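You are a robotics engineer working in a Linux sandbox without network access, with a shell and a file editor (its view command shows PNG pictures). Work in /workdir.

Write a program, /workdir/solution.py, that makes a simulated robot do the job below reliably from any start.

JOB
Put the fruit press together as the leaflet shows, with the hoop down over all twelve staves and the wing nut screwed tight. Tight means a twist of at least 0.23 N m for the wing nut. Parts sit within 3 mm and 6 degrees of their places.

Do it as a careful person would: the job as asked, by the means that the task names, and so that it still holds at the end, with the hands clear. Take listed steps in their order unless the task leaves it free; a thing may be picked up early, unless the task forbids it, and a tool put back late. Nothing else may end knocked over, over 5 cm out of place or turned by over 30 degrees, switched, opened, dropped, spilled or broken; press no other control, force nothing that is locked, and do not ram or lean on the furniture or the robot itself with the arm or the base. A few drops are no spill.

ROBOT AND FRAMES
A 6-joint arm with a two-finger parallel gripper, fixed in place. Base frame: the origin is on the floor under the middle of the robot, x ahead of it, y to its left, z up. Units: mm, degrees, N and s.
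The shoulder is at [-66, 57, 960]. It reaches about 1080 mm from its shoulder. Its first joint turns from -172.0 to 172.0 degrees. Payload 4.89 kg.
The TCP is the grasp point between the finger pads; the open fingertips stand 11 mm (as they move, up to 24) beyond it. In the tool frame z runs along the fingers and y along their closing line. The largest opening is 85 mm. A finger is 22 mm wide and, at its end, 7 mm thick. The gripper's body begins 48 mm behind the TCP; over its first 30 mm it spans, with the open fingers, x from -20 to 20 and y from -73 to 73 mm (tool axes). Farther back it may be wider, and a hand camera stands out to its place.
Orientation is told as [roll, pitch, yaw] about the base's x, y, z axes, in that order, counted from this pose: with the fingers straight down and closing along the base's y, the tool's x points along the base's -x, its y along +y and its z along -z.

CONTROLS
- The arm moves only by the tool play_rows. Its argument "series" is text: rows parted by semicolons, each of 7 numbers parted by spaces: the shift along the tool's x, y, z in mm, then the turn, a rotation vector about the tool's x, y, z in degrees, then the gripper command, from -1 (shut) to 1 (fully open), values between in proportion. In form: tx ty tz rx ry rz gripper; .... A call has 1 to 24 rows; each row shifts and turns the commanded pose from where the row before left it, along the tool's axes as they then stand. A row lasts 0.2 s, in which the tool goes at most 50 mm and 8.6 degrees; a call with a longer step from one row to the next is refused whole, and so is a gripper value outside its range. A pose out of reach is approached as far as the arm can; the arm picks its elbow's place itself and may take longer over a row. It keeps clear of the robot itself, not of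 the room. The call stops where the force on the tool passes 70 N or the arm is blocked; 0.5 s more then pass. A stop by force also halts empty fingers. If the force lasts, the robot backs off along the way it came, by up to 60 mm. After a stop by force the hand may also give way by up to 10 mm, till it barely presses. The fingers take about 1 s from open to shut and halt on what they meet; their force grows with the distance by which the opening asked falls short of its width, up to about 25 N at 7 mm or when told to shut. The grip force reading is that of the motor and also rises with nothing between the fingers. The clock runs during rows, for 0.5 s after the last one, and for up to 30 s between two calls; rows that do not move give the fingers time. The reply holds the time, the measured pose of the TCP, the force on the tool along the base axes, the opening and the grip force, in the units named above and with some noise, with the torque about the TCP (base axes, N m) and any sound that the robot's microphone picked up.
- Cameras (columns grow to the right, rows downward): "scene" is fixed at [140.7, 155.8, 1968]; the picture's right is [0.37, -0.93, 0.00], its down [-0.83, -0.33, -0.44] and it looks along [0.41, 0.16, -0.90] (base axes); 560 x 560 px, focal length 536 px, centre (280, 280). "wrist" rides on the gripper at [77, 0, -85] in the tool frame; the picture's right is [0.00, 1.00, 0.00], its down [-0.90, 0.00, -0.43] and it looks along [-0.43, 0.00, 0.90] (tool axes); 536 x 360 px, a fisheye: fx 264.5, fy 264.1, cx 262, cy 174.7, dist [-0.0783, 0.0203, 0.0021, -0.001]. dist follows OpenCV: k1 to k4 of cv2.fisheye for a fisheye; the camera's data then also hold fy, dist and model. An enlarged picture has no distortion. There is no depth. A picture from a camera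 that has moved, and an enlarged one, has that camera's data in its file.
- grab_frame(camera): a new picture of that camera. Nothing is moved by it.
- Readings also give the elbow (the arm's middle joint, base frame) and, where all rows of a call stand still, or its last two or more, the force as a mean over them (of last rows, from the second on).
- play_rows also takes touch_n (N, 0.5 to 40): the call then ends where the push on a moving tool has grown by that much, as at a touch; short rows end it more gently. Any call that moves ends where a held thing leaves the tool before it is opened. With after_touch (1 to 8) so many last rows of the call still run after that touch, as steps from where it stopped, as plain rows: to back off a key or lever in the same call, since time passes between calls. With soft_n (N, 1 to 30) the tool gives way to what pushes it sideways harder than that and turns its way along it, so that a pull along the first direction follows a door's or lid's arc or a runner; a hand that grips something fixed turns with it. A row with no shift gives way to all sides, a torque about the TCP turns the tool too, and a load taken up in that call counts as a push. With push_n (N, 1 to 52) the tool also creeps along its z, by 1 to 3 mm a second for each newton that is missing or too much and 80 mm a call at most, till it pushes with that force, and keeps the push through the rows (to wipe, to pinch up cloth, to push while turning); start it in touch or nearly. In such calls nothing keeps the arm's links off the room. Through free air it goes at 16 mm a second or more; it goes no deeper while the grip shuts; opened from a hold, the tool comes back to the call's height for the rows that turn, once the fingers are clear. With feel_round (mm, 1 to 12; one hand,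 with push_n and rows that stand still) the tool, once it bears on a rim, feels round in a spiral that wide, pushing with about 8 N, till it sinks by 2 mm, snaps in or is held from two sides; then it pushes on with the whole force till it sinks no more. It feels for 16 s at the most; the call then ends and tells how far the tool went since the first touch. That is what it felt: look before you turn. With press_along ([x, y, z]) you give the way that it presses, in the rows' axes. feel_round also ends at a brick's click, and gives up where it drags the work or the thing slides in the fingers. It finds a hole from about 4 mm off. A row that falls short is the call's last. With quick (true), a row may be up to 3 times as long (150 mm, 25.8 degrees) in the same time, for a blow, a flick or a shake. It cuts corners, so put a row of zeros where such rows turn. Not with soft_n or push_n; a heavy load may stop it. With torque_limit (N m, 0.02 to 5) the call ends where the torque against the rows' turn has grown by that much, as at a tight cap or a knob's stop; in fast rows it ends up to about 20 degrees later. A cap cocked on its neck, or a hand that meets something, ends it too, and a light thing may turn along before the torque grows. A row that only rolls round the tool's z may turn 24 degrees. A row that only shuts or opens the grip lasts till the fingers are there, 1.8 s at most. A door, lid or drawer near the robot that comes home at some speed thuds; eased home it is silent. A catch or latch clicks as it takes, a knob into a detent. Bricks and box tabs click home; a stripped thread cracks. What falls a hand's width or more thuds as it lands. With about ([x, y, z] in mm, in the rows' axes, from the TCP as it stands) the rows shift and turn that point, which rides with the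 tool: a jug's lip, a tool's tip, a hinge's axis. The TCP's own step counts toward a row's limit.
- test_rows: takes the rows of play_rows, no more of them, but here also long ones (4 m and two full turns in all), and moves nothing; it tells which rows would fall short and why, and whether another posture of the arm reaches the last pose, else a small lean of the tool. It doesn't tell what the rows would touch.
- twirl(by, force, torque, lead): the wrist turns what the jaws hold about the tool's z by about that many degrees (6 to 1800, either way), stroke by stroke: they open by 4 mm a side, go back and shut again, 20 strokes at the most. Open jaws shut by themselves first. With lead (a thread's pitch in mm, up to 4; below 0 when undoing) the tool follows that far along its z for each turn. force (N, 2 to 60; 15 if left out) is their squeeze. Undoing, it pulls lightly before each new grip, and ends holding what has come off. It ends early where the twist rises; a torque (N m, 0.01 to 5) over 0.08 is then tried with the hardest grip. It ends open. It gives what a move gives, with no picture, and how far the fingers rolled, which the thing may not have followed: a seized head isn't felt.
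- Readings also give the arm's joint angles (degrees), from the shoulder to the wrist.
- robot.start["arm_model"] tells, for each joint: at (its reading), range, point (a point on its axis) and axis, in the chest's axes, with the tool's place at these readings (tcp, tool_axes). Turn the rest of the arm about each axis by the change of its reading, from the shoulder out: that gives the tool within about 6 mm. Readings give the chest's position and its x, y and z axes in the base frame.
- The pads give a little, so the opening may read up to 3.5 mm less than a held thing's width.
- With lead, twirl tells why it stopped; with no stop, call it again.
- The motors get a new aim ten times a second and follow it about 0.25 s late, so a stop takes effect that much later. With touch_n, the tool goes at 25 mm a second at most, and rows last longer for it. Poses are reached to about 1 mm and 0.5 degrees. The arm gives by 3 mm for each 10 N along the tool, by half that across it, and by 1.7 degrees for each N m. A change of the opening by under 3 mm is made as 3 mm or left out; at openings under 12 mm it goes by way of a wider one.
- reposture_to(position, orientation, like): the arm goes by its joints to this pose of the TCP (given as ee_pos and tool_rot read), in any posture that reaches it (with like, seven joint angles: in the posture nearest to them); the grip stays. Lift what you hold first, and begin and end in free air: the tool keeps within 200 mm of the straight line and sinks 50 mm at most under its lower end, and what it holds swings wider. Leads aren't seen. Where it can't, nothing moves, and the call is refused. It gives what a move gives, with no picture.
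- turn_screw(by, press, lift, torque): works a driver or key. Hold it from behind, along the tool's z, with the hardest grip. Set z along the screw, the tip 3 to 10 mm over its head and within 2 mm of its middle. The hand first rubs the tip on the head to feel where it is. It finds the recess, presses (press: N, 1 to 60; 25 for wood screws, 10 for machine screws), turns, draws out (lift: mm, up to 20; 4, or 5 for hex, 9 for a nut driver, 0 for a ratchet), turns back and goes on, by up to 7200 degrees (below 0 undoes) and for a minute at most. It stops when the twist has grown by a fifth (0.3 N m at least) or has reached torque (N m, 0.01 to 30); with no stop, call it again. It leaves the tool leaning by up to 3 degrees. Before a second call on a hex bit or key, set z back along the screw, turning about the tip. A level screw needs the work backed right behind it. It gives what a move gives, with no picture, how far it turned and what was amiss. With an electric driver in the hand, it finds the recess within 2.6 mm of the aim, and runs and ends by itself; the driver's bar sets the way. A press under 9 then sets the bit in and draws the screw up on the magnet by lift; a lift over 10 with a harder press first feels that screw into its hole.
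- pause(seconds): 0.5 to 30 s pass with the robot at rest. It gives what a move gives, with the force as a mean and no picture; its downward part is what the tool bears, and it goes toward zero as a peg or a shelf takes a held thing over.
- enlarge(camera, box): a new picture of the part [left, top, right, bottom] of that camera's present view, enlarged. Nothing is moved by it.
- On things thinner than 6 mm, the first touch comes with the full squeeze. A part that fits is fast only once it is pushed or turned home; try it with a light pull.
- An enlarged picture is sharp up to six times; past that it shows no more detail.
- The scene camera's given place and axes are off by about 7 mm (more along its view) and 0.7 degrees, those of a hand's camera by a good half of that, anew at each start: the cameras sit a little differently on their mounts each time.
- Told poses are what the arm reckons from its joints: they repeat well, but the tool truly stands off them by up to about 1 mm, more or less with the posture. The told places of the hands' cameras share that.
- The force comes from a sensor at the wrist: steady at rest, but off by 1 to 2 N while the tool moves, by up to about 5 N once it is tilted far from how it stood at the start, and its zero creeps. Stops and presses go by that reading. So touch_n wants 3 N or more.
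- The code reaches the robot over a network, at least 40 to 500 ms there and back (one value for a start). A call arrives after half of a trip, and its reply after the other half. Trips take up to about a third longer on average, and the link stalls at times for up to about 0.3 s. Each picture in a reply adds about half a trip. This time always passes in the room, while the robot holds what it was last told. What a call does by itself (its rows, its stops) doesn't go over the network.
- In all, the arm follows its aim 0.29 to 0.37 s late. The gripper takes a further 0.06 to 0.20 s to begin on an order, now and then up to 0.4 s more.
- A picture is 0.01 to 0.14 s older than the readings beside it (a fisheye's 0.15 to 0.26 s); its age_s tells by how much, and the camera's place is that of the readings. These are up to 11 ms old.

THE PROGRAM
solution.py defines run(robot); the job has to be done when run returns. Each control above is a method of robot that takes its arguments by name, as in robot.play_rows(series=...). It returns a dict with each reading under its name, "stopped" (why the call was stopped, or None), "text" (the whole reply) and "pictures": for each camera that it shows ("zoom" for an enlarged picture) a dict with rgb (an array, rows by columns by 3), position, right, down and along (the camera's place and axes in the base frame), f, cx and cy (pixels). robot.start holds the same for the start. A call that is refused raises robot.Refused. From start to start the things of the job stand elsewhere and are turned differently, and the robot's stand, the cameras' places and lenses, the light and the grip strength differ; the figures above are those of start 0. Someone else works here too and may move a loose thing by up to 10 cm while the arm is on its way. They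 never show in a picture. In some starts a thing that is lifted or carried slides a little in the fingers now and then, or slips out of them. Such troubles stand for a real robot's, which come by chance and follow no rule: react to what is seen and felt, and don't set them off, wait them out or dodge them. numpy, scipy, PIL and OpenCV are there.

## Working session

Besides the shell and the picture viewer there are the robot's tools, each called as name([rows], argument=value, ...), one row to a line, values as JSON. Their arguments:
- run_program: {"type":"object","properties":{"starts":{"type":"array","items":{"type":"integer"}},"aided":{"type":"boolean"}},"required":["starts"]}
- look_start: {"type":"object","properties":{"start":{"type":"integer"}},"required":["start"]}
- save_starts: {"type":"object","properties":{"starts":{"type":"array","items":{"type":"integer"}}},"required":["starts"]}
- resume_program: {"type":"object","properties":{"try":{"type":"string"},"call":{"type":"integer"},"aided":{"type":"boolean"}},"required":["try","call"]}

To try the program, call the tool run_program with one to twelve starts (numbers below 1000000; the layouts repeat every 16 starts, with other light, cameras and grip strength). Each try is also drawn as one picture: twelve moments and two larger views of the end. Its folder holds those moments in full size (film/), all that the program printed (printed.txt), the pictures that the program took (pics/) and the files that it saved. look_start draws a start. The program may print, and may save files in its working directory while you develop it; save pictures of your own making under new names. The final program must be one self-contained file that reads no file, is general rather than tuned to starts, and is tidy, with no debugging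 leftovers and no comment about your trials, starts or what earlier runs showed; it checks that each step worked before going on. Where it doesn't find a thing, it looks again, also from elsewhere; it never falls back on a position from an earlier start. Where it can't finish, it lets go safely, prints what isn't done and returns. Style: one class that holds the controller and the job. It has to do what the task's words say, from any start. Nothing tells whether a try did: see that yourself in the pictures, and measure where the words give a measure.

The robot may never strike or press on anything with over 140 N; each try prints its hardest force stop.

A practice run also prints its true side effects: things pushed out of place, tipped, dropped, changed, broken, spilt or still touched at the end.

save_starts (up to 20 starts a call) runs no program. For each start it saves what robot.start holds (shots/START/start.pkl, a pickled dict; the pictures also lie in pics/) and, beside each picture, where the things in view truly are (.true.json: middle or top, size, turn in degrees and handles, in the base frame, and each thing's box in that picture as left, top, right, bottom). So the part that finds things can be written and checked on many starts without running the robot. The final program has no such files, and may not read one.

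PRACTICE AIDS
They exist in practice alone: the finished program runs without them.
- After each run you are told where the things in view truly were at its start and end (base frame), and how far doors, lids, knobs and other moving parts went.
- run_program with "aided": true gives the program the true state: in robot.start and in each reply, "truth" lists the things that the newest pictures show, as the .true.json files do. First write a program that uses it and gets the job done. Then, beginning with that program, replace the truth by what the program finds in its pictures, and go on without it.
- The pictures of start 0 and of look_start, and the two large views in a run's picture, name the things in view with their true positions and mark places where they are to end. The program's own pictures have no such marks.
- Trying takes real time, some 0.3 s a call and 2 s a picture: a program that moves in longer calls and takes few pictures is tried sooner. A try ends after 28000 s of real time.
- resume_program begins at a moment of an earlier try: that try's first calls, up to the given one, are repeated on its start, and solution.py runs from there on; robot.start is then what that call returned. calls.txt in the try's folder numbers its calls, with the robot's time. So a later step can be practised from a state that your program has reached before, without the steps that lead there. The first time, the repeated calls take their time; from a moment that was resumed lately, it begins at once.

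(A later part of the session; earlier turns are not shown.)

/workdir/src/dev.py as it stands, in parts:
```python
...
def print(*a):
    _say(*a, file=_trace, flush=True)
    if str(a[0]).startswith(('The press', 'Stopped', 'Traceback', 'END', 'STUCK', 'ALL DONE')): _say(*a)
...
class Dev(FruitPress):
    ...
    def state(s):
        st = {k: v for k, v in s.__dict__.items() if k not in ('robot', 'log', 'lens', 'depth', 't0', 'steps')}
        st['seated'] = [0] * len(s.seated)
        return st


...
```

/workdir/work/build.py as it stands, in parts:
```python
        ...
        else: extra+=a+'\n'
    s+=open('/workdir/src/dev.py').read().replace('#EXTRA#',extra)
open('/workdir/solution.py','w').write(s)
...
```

resume_program(try="043_start514", call=581)

```text
start 514: the program ran to its end; ended at 1345 s after 1 calls; force stops 0; side effects: none; picture: runs/044_start514/film.png
truly, at the start (base frame, mm): fruit press pan middle [505.0, 350.0, 1008.0], turned -90.0 degrees; beech stave middle [415.0, 712.0, 962.0], turned -90.0 degrees; beech stave middle [415.0, 655.0, 962.0], turned -90.0 degrees; beech stave middle [415.0, 598.0, 962.0], turned -90.0 degrees; beech stave middle [475.0, 712.0, 962.0], turned -90.0 degrees; beech stave middle [475.0, 655.0, 962.0], turned -90.0 degrees; beech stave middle [475.0, 598.0, 962.0], turned -90.0 degrees; beech stave middle [535.0, 712.0, 962.0], turned -90.0 degrees; beech stave middle [535.0, 655.0, 962.0], turned -90.0 degrees; beech stave middle [535.0, 598.0, 962.0], turned -90.0 degrees; beech stave middle [595.0, 712.0, 962.0], turned -90.0 degrees; beech stave middle [595.0, 655.0, 962.0], turned -90.0 degrees; beech stave middle [595.0, 598.0, 962.0], turned -90.0 degrees; strainer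 disc middle [390.0, 145.0, 919.0], turned 28.0 degrees; pressing ram middle [375.0, -8.0, 955.0], turned 76.0 degrees; basket hoop middle [573.0, 29.0, 924.0], turned -90.0 degrees
truly, at the end (base frame, mm): fruit press pan middle [421.0, 318.0, 1008.0], turned -90.0 degrees; beech stave middle [462.0, 372.0, 994.0], turned 151.0 degrees; beech stave middle [485.0, 288.0, 994.0], turned -119.0 degrees; beech stave middle [432.0, 257.0, 994.0], turned -179.0 degrees; beech stave middle [378.0, 349.0, 994.0], turned -119.0 degrees; beech stave middle [485.0, 350.0, 994.0], turned 121.0 degrees; beech stave middle [462.0, 265.0, 994.0], turned -150.0 degrees; beech stave middle [378.0, 287.0, 994.0], turned 120.0 degrees; beech stave middle [400.0, 372.0, 994.0], turned -150.0 degrees; beech stave middle [493.0, 319.0, 994.0], turned -90.0 degrees; beech stave middle [401.0, 264.0, 994.0], turned 150.0 degrees; beech stave middle [370.0, 318.0, 994.0], turned -90.0 degrees; beech stave middle [430.0, 381.0, 994.0], turned -180.0 degrees; strainer disc middle [431.0, 319.0, 951.0], turned -62.0 degrees; pressing ram middle [432.0, 319.0, 990.0], turned 102.0 degrees; basket hoop middle [431.0, 319.0, 1048.0], turned -76.0 degrees
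Traceback (most recent call last):
  File "solution.py", line 1979, in run
    MAIN(d)
    ~~~~^^^
  File "solution.py", line 1961, in <lambda>
    MAIN = lambda d: d.assemble()
                     ~~~~~~~~~~^^
  File "solution.py", line 1834, in assemble
    pose = self.fit_in(step)
  File "solution.py", line 1975, in <lambda>
    d.fit_in = lambda step, inner=d.fit_in: None if any(step is s for s in d.seated) else inner(step)
                                                                                          ~~~~~^^^^^^
  File "solution.py", line 1938, in method
    pickle.dump(s.state(), open(f'state_{s.robot.n:04d}.pkl', 'wb'))
    ~~~~~~~~~~~^^^^^^^^^^^^^^^^^^^^^^^^^^^^^^^^^^^^^^^^^^^^^^^^^^^^^
AttributeError: Can't get local object 'run.<locals>.<lambda>'

END real 1.0474350452423096 sim 0 calls 582 pics 0 min j1 -56.4
```

```bash
cd /workdir; python - <<'E'
s=open('src/dev.py').read()
old="if k not in ('robot', 'log', 'lens', 'depth', 't0', 'steps')}"
new="if k not in ('robot', 'log', 'lens', 'depth', 't0', 'steps') and not callable(v)}"
print(old in s, new in s)
s=s.replace(old,new)
open('src/dev.py','w').write(s)
E
python work/build.py dev runs/043_start514/state_0581.pkl && echo built; grep -n "not callable" solution.py | cut -c1-150; ls runs | tail -3
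```

```text
True False
built
1929:        st = {k: v for k, v in s.__dict__.items() if k not in ('robot', 'log', 'lens', 'depth', 't0', 'steps') and not callable(v)}
043_start522
043_start523
044_start514
```

resume_program(try="043_start514", call=581)

```text
start 514: the program ran to its end; ended at 1807 s after 211 calls; force stops 0; side effects: none; picture: runs/045_start514/film.png
truly, at the start (base frame, mm): fruit press pan middle [505.0, 350.0, 1008.0], turned -90.0 degrees; beech stave middle [415.0, 712.0, 962.0], turned -90.0 degrees; beech stave middle [415.0, 655.0, 962.0], turned -90.0 degrees; beech stave middle [415.0, 598.0, 962.0], turned -90.0 degrees; beech stave middle [475.0, 712.0, 962.0], turned -90.0 degrees; beech stave middle [475.0, 655.0, 962.0], turned -90.0 degrees; beech stave middle [475.0, 598.0, 962.0], turned -90.0 degrees; beech stave middle [535.0, 712.0, 962.0], turned -90.0 degrees; beech stave middle [535.0, 655.0, 962.0], turned -90.0 degrees; beech stave middle [535.0, 598.0, 962.0], turned -90.0 degrees; beech stave middle [595.0, 712.0, 962.0], turned -90.0 degrees; beech stave middle [595.0, 655.0, 962.0], turned -90.0 degrees; beech stave middle [595.0, 598.0, 962.0], turned -90.0 degrees; strainer disc middle [390.0, 145.0, 919.0], turned 28.0 degrees; pressing ram middle [375.0, -8.0, 955.0], turned 76.0 degrees; basket hoop middle [573.0, 29.0, 924.0], turned -90.0 degrees
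truly, at the end (base frame, mm): fruit press pan middle [452.0, 336.0, 1008.0], turned -89.0 degrees; beech stave middle [492.0, 391.0, 994.0], turned 151.0 degrees; beech stave middle [516.0, 307.0, 994.0], turned -118.0 degrees; beech stave middle [464.0, 275.0, 994.0], turned -178.0 degrees; beech stave middle [408.0, 366.0, 994.0], turned -118.0 degrees; beech stave middle [494.0, 284.0, 994.0], turned -149.0 degrees; beech stave middle [410.0, 304.0, 994.0], turned 121.0 degrees; beech stave middle [430.0, 390.0, 994.0], turned -149.0 degrees; beech stave middle [524.0, 338.0, 994.0], turned -89.0 degrees; beech stave middle [433.0, 282.0, 994.0], turned 151.0 degrees; beech stave middle [401.0, 335.0, 994.0], turned -89.0 degrees; beech stave middle [461.0, 399.0, 994.0], turned -179.0 degrees; strainer disc middle [462.0, 337.0, 951.0], turned -61.0 degrees; pressing ram middle [463.0, 337.0, 990.0], turned 103.0 degrees; basket hoop middle [462.0, 337.0, 1048.0], turned -75.0 degrees; round pressing block middle [462.0, 336.0, 1080.0], turned -166.0 degrees
The press is assembled and its wing nut is tight.
END real 830.0440058708191 sim 1807.2 calls 792 pics 26 min j1 -56.4
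```

```bash
cd /workdir; cut -c1-200 runs/045_start514/trace.txt | head -90
```

```text
#582 t0 real1 > fit_in(washer)
      #585 track_pan(view0) = True  pan<430.7,317.4,898.3 y-179.7 l0.0> s[0.73]
    #585 review(washer<331.1,320.4,898.5 y-0.0 l0.0>s0.76) = view0
        #594 spot_pan(view1,[430.7 317.4 898.3],130) = [0.41,<465.4,338.2,898.7 y11.5 l0.0>]
        #597 track_pan(view2) = True  pan<462.1,336.0,898.5 y-178.8 l0.0> s[0.66]
      #597 refind_pan() = view2
    #597 uncover([[351.1 320.4 898.5]
 [351.1 320.4 903.5]
 [351.1 320.4 908.) = True
      #600 track_pan(view3) = True  pan<461.8,335.7,898.3 y-178.7 l0.0> s[0.65]
    #600 review(washer<330.7,320.0,898.4 y-0.0 l0.0>s0.76) = view3
    #600 rate washer<330.7,320.0,898.4 y-0.0 l0.0>s0.76 n63 cost 20 w40 o56 <322.4,315.2,925.0 y30.0 l25.0> room 17.4 0.7s
    #602 trued [-1.4  0.1  0.1] [-0.2 -0.3  0. ] -> [0.4 0.6 0.4]
    remeasure washer <330.7,320.0,898.4 y-0.0 l0.0> -> <330.7,320.1,898.7 y-0.0 l0.0> = True near 0.82 view4
    #608 grasp(washer<330.7,320.1,898.7 y-0.0 l0.0>s0.76,ns) = True w37.9
  #608 pick(washer,[ns,ns,ns,ns,ns,ns,..]) = None
      TEXT ['stopped in row 4: the held thing left the tool; the commanded pose is now the measured one']
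      #610 play_rows stopped=stopped in row 4: the held thing left the tool; the commanded pose is now the measured one {}
    #614 track_pan(view5) = True  pan<462.2,336.0,898.4 y-178.7 l0.0> s[0.72]
    #617 track_pan(view6) = True  pan<462.0,336.0,898.3 y-178.8 l0.0> s[0.79]
    #621 track_pan(view7) = True  pan<462.4,335.8,898.4 y-178.8 l0.0> s[0.74]
  #621 locate(washer) = None
  #621 t1415 real74 > hunt([ 332.9  327.5 1067.3])
    #633 track_pan(view10) = True  pan<461.9,335.7,898.4 y-178.6 l0.0> s[0.66]
      admit  | of ['washer', 'up', 0.55] [0.17, 0.16, 0.15, 0.14, 0.14]
      admit washer<329.9,372.3,917.6 y9.7 l89.3>s0.53 | of ['washer', 'stray', 0.42] [0.53, 0.39, 0.3, 0.29, 0.18]
      admit  | of ['washer', 'up', 0.32] [0.17, 0.16, 0.15, 0.14, 0.14]
  #633 hunt([ 332.9  327.5 1067.3]) = None
      #633 rate washer<329.9,372.3,917.6 y9.7 l89.3>s0.53 n5 cost 35 w40 o56 <307.0,369.7,930.3 y9.5 l33.1> room 8.1 0.3s
      remeasure washer <329.9,372.3,917.6 y9.7 l89.3> -> <330.4,372.7,917.6 y9.7 l89.8> = True near 0.79 view12
      #641 grasp(washer<330.4,372.7,917.6 y9.7 l89.8>s0.53,ns) = True w39.6
      #641 t1473 real123 > set_down()
        #644 trued [-0.2  1.3 -0.4] [0.1 0.2 0.1] -> [ 0.1 -0.2 -0.3]
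        #647 t1488 play{'touch_n': 4} n14 ok=False <565.9,71.5,932.9 y-14.9 l58.0> err[-0.3  0.3 16.2][-0.1 -0.2 -0.1] F[1.2 0.2 2.1] M[-0.04 -0.10 0.10] w39.6
      #649 set_down() = None
    #649 stand_up(washer<330.4,372.7,917.6 y9.7 l89.8>s0.53) = None
    #653 review(washer<554.0,74.0,908.3 y-30.0 l0.0>s1.00) = view13
    #653 rate washer<554.0,74.0,908.3 y-30.0 l0.0>s1.00 n64 cost 0 w40 o56 <554.0,74.0,932.4 y0.0 l0.0> room 70.8 0.6s
    remeasure washer <554.0,74.0,908.3 y-30.0 l0.0> -> <554.1,74.4,908.5 y-30.0 l0.0> = True near 0.84 view14
    #660 grasp(washer<554.1,74.4,908.5 y-30.0 l0.0>s1.00,ns) = True w37.9
  #660 pick(washer,[ns,ns,ns,ns,ns,ns,..]) = None
    #662 bring(washer) = 180.00
    #663 measure_held() = None s[0.88,0.86,0.27] moved<0.1,-0.2,-0.3 y0.0 l0.2>[-0.   0.2 -0. ] w37.9
    #664 track_pan(view16) = True  pan<462.3,336.0,898.3 y-178.6 l0.0> s[0.84]
      #666 t1525 play{'touch_n': 5} n16 ok=False <462.7,336.1,1111.8 y30.9 l0.1> err[ 1.1  0.2 15. ][-0.  -0.1 -0.2] F[ 0.5 -0.4  1.9] M[0.07 0.04 0.03] w37.9
    #666 lower(washer,180.00,[0. 0.]) = True gap-0.0
  #666 place(washer) = True
    #672 track_pan(view17) = True  pan<462.1,336.0,898.5 y-178.6 l0.0> s[0.68]
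  #672 locate(washer) = washer<462.6,335.8,1087.9 y-178.6 l0.0>s0.65 s0.65 rel<-0.5,0.2,0.5 y-0.0 l0.0>
#672 fit_in(washer) = <462.6,335.8,1087.9 y-178.6 l0.0>
#672 t1534 real183 > fit_in(wing nut)
    #675 review(nut<618.3,781.1,898.3 y164.7 l0.0>s0.66) = view18
    #675 rate nut<618.3,781.1,898.3 y164.7 l0.0>s0.66 n1 cost 1065 w28 o44 <608.5,778.9,928.6 y12.7 l25.0> room -2.4 0.1s
    #677 trued [-0.1 -1.3  1.4] [0.1 0.1 0.2] -> [ 0.1 -0.3 -0.2]
    remeasure nut <618.3,781.1,898.3 y164.7 l0.0> -> <618.5,781.3,898.1 y165.3 l0.0> = True near 0.75 view19
      #681 t1552 play{'touch_n': 5} n4 ok=False <608.6,779.2,934.4 y13.0 l25.1> err[-0.1  0.2  6. ][-0.2  0.1 -0.3] F[ 1.  -0.3  2. ] M[0.07 0.09 0.09] w43.9
    #683 grasp(nut<618.5,781.3,898.1 y165.3 l0.0>s0.66,ns) = True w26.4
  #683 pick(wing nut,[ns,ns,ns,ns,ns,ns,..]) = None
      #685 trued [-1.2 -0.2 -1. ] [ 0.1 -0.1 -0.2] -> [0.4 0.  0.1]
    #686 bring(wing nut) = 0.00
    #687 measure_held() = None s[0.68,0.67,0.13] moved<-0.6,-0.2,-0.6 y9.1 l0.3>[-0.3 -0.   9.1] w26.4
    #688 track_pan(view21) = True  pan<462.5,336.2,898.5 y-179.3 l0.0> s[0.73]
      #690 t1572 play{'touch_n': 5} n16 ok=False <452.7,333.0,1143.6 y19.4 l25.5> err[ 0.4  0.2 14.6][0.2 0.4 0. ] F[ 0.3 -1.   1.9] M[0.23 0.13 0.12] w26.4
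    #690 lower(wing nut,0.00,[0. 0.]) = True gap-0.3
  #690 place(wing nut) = True
    #694 t1579 play{} n8 ok=True <444.1,322.3,1199.5 y39.8 l1.9> err[-0.3 -0.1  0.4][-0.3 -0.1 -0.1] F[ 1.5 -0.3  0.5] M[0.05 0.18 0.00] w38.4
    #695 t1581 play{} n3 ok=True <444.1,322.3,1199.5 y39.8 l1.9> err[-0.3 -0.1  0.4][-0.3 -0.1 -0.1] F[ 1.8 -0.4  0.4] M[0.08 0.22 0.00] w85.2
    #696 track_pan(view22) = True  pan<462.0,336.0,898.4 y-178.8 l0.0> s[0.66]
  #696 locate(wing nut) = nut<462.0,336.1,1106.8 y-179.4 l0.0>s0.71 s0.71 rel<0.0,-0.1,9.4 y-0.6 l0.0>
#696 fit_in(wing nut) = <462.0,336.1,1106.8 y-179.4 l0.0>
#696 t1581 real234 > tighten(wing nut,<462.0,336.1,1106.8 y-179.4 l0.0>)
  #698 t1587 play{} n10 ok=True <461.9,335.4,1174.1 y0.7 l0.4> err[-0.1 -0.6 -0.1][-0.3 -0.2  0.1] F[ 0.6 -0.6  0. ] M[0.08 0.06 0.02] w44.4
  #699 t1590 play{'touch_n': 5} n4 ok=True <462.0,335.5,1129.3 y0.7 l0.4> err[-0.  -0.5  0.1][-0.3 -0.2  0.1] F[ 1.5 -0.3  0.7] M[0.05 0.17 0.03] w44.4
  #700 t1592 play{} n3 ok=True <461.9,336.1,1129.4 y0.5 l0.3> err[-0.1  0.1  0.2][-0.2 -0.2 -0.1] F[1.3 2.4 1.1] M[0.08 0.11 0.05] w28.1
    #701 t1594 play{'torque_limit': 0.12} n2 ok=True <462.0,336.3,1129.2 y-35.9 l0.2> err[-0.   0.3  0.4][-0.2 -0.1  0.2] F[0.6 2.  2.4] M[0.33 0.22 0.05] w28.1
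    #702 t1596 play{} n3 ok=True <461.8,335.3,1129.0 y-36.0 l0.5> err[-0.2 -0.7  0.2][-0.4  0.3  0.1] F[ 1.1 -0.2  0.6] M[0.04 0.13 0.02] w80.0
    #703 t1599 play{} n8 ok=True <461.9,335.3,1129.9 y143.7 l0.1> err[-0.1 -0.7 -0.9][ 0.1  0.  -0.2] F[ 0.5 -0.4  0.8] M[0.06 0.03 0.01] w80.0
    #704 t1601 play{} n3 ok=True <462.5,336.2,1130.0 y143.7 l0.1> err[ 0.5  0.2 -0.8][-0.1 -0.  -0.2] F[3.1 2.9 1.1] M[0.05 0.03 0.01] w28.1
    #705 t1604 play{'torque_limit': 0.12} n9 ok=True <462.3,336.4,1129.2 y-35.8 l0.0> err[0.3 0.4 0.4][0.  0.  0.3] F[2.8 4.1 2.3] M[-0.01 0.13 0.05] w28.1
    #706 t1607 play{} n3 ok=True <462.3,336.4,1129.2 y-36.0 l0.0> err[0.3 0.4 0.4][0.  0.  0.1] F[ 0.6 -0.3  0.5] M[0.04 0.04 0.01] w80.4
    #707 t1609 play{} n8 ok=True <461.8,335.2,1130.0 y143.9 l0.2> err[-0.2 -0.8 -0.8][ 0.2  0.1 -0. ] F[ 0.7 -0.7  0.9] M[0.11 0.07 0.01] w80.4
    #708 t1612 play{} n3 ok=True <462.4,336.2,1130.2 y143.8 l0.1> err[ 0.4  0.2 -0.6][-0.   0.1 -0.1] F[3.9 1.1 0.9] M[0.09 0.04 0.01] w28.1
    #709 t1614 play{'torque_limit': 0.12} n9 ok=True <462.1,336.4,1129.4 y-36.1 l0.1> err[0.1 0.4 0.6][-0.1 -0.1 -0. ] F[2.8 4.3 2.9] M[0.05 0.07 0.04] w28.1
    #710 t1617 play{} n3 ok=True <462.0,336.4,1129.3 y-36.4 l0.1> err[-0.   0.4  0.5][-0.1 -0.1 -0.3] F[ 0.4 -0.3  0.6] M[0.06 0.02 0.01] w80.4
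    #711 t1620 play{} n8 ok=True <462.0,335.5,1129.6 y143.8 l0.1> err[-0.  -0.5 -1.2][ 0.1  0.1 -0.1] F[ 0.9 -0.3  0. ] M[0.05 0.08 0.02] w80.4
    #712 t1622 play{} n3 ok=True <462.6,336.1,1129.6 y143.7 l0.1> err[ 0.6  0.1 -1.2][-0.1 -0.  -0.2] F[2.5 2.2 0.1] M[0.09 0.00 0.00] w28.1
    #713 t1625 play{'torque_limit': 0.12} n9 ok=True <462.2,336.3,1128.9 y-35.9 l0.0> err[0.2 0.3 0.1][0.  0.  0.2] F[2.5 4.5 2.7] M[0.00 0.02 0.03] w28.1
    #714 t1628 play{} n3 ok=True <462.1,336.3,1128.9 y-36.1 l0.1> err[0.1 0.3 0.1][-0.1 -0.  -0. ] F[ 0.4 -0.3  0.8] M[0.05 0.01 0.01] w80.4
    #715 t1631 play{} n8 ok=True <462.1,335.4,1129.4 y143.8 l0.2> err[ 0.1 -0.6 -1.4][ 0.1 -0.2 -0.1] F[ 0.4 -0.7  0.7] M[0.11 0.01 0.01] w80.4
    #716 t1634 play{} n3 ok=True <462.5,336.1,1129.8 y143.8 l0.2> err[ 0.5  0.1 -1. ][-0.1 -0.2 -0.1] F[2.6 2.5 0.8] M[0.03 0.03 0.01] w28.1
```

View /workdir/runs/045_start514/film.png

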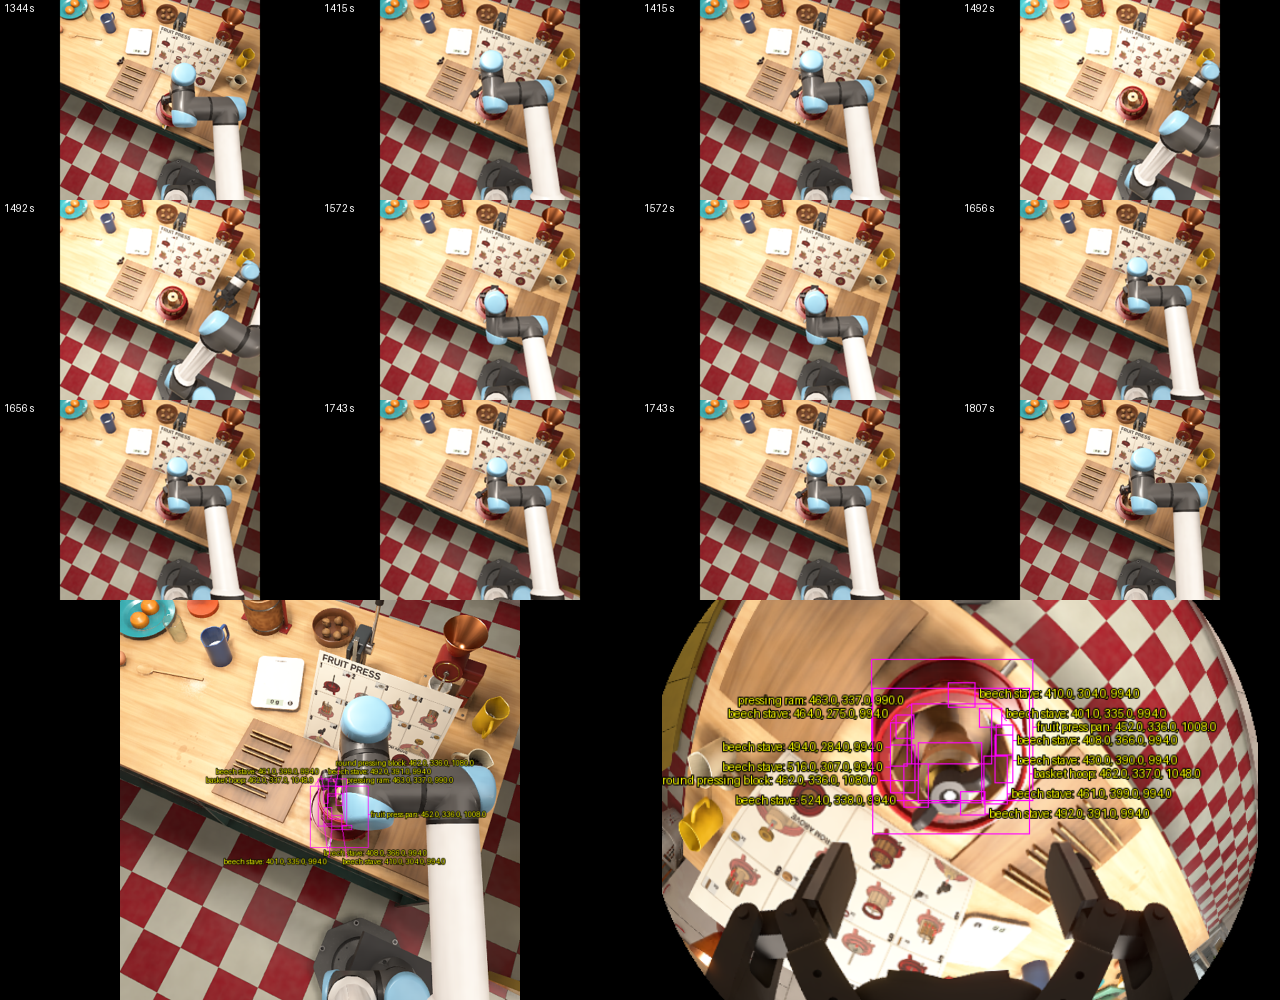

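```bash
cd /workdir; cp -r src work/src_045; python work/build.py dev && echo built; awk 'length>120' src/a_vision.py src/b_robot.py | wc -l
```

```text
built
0
```

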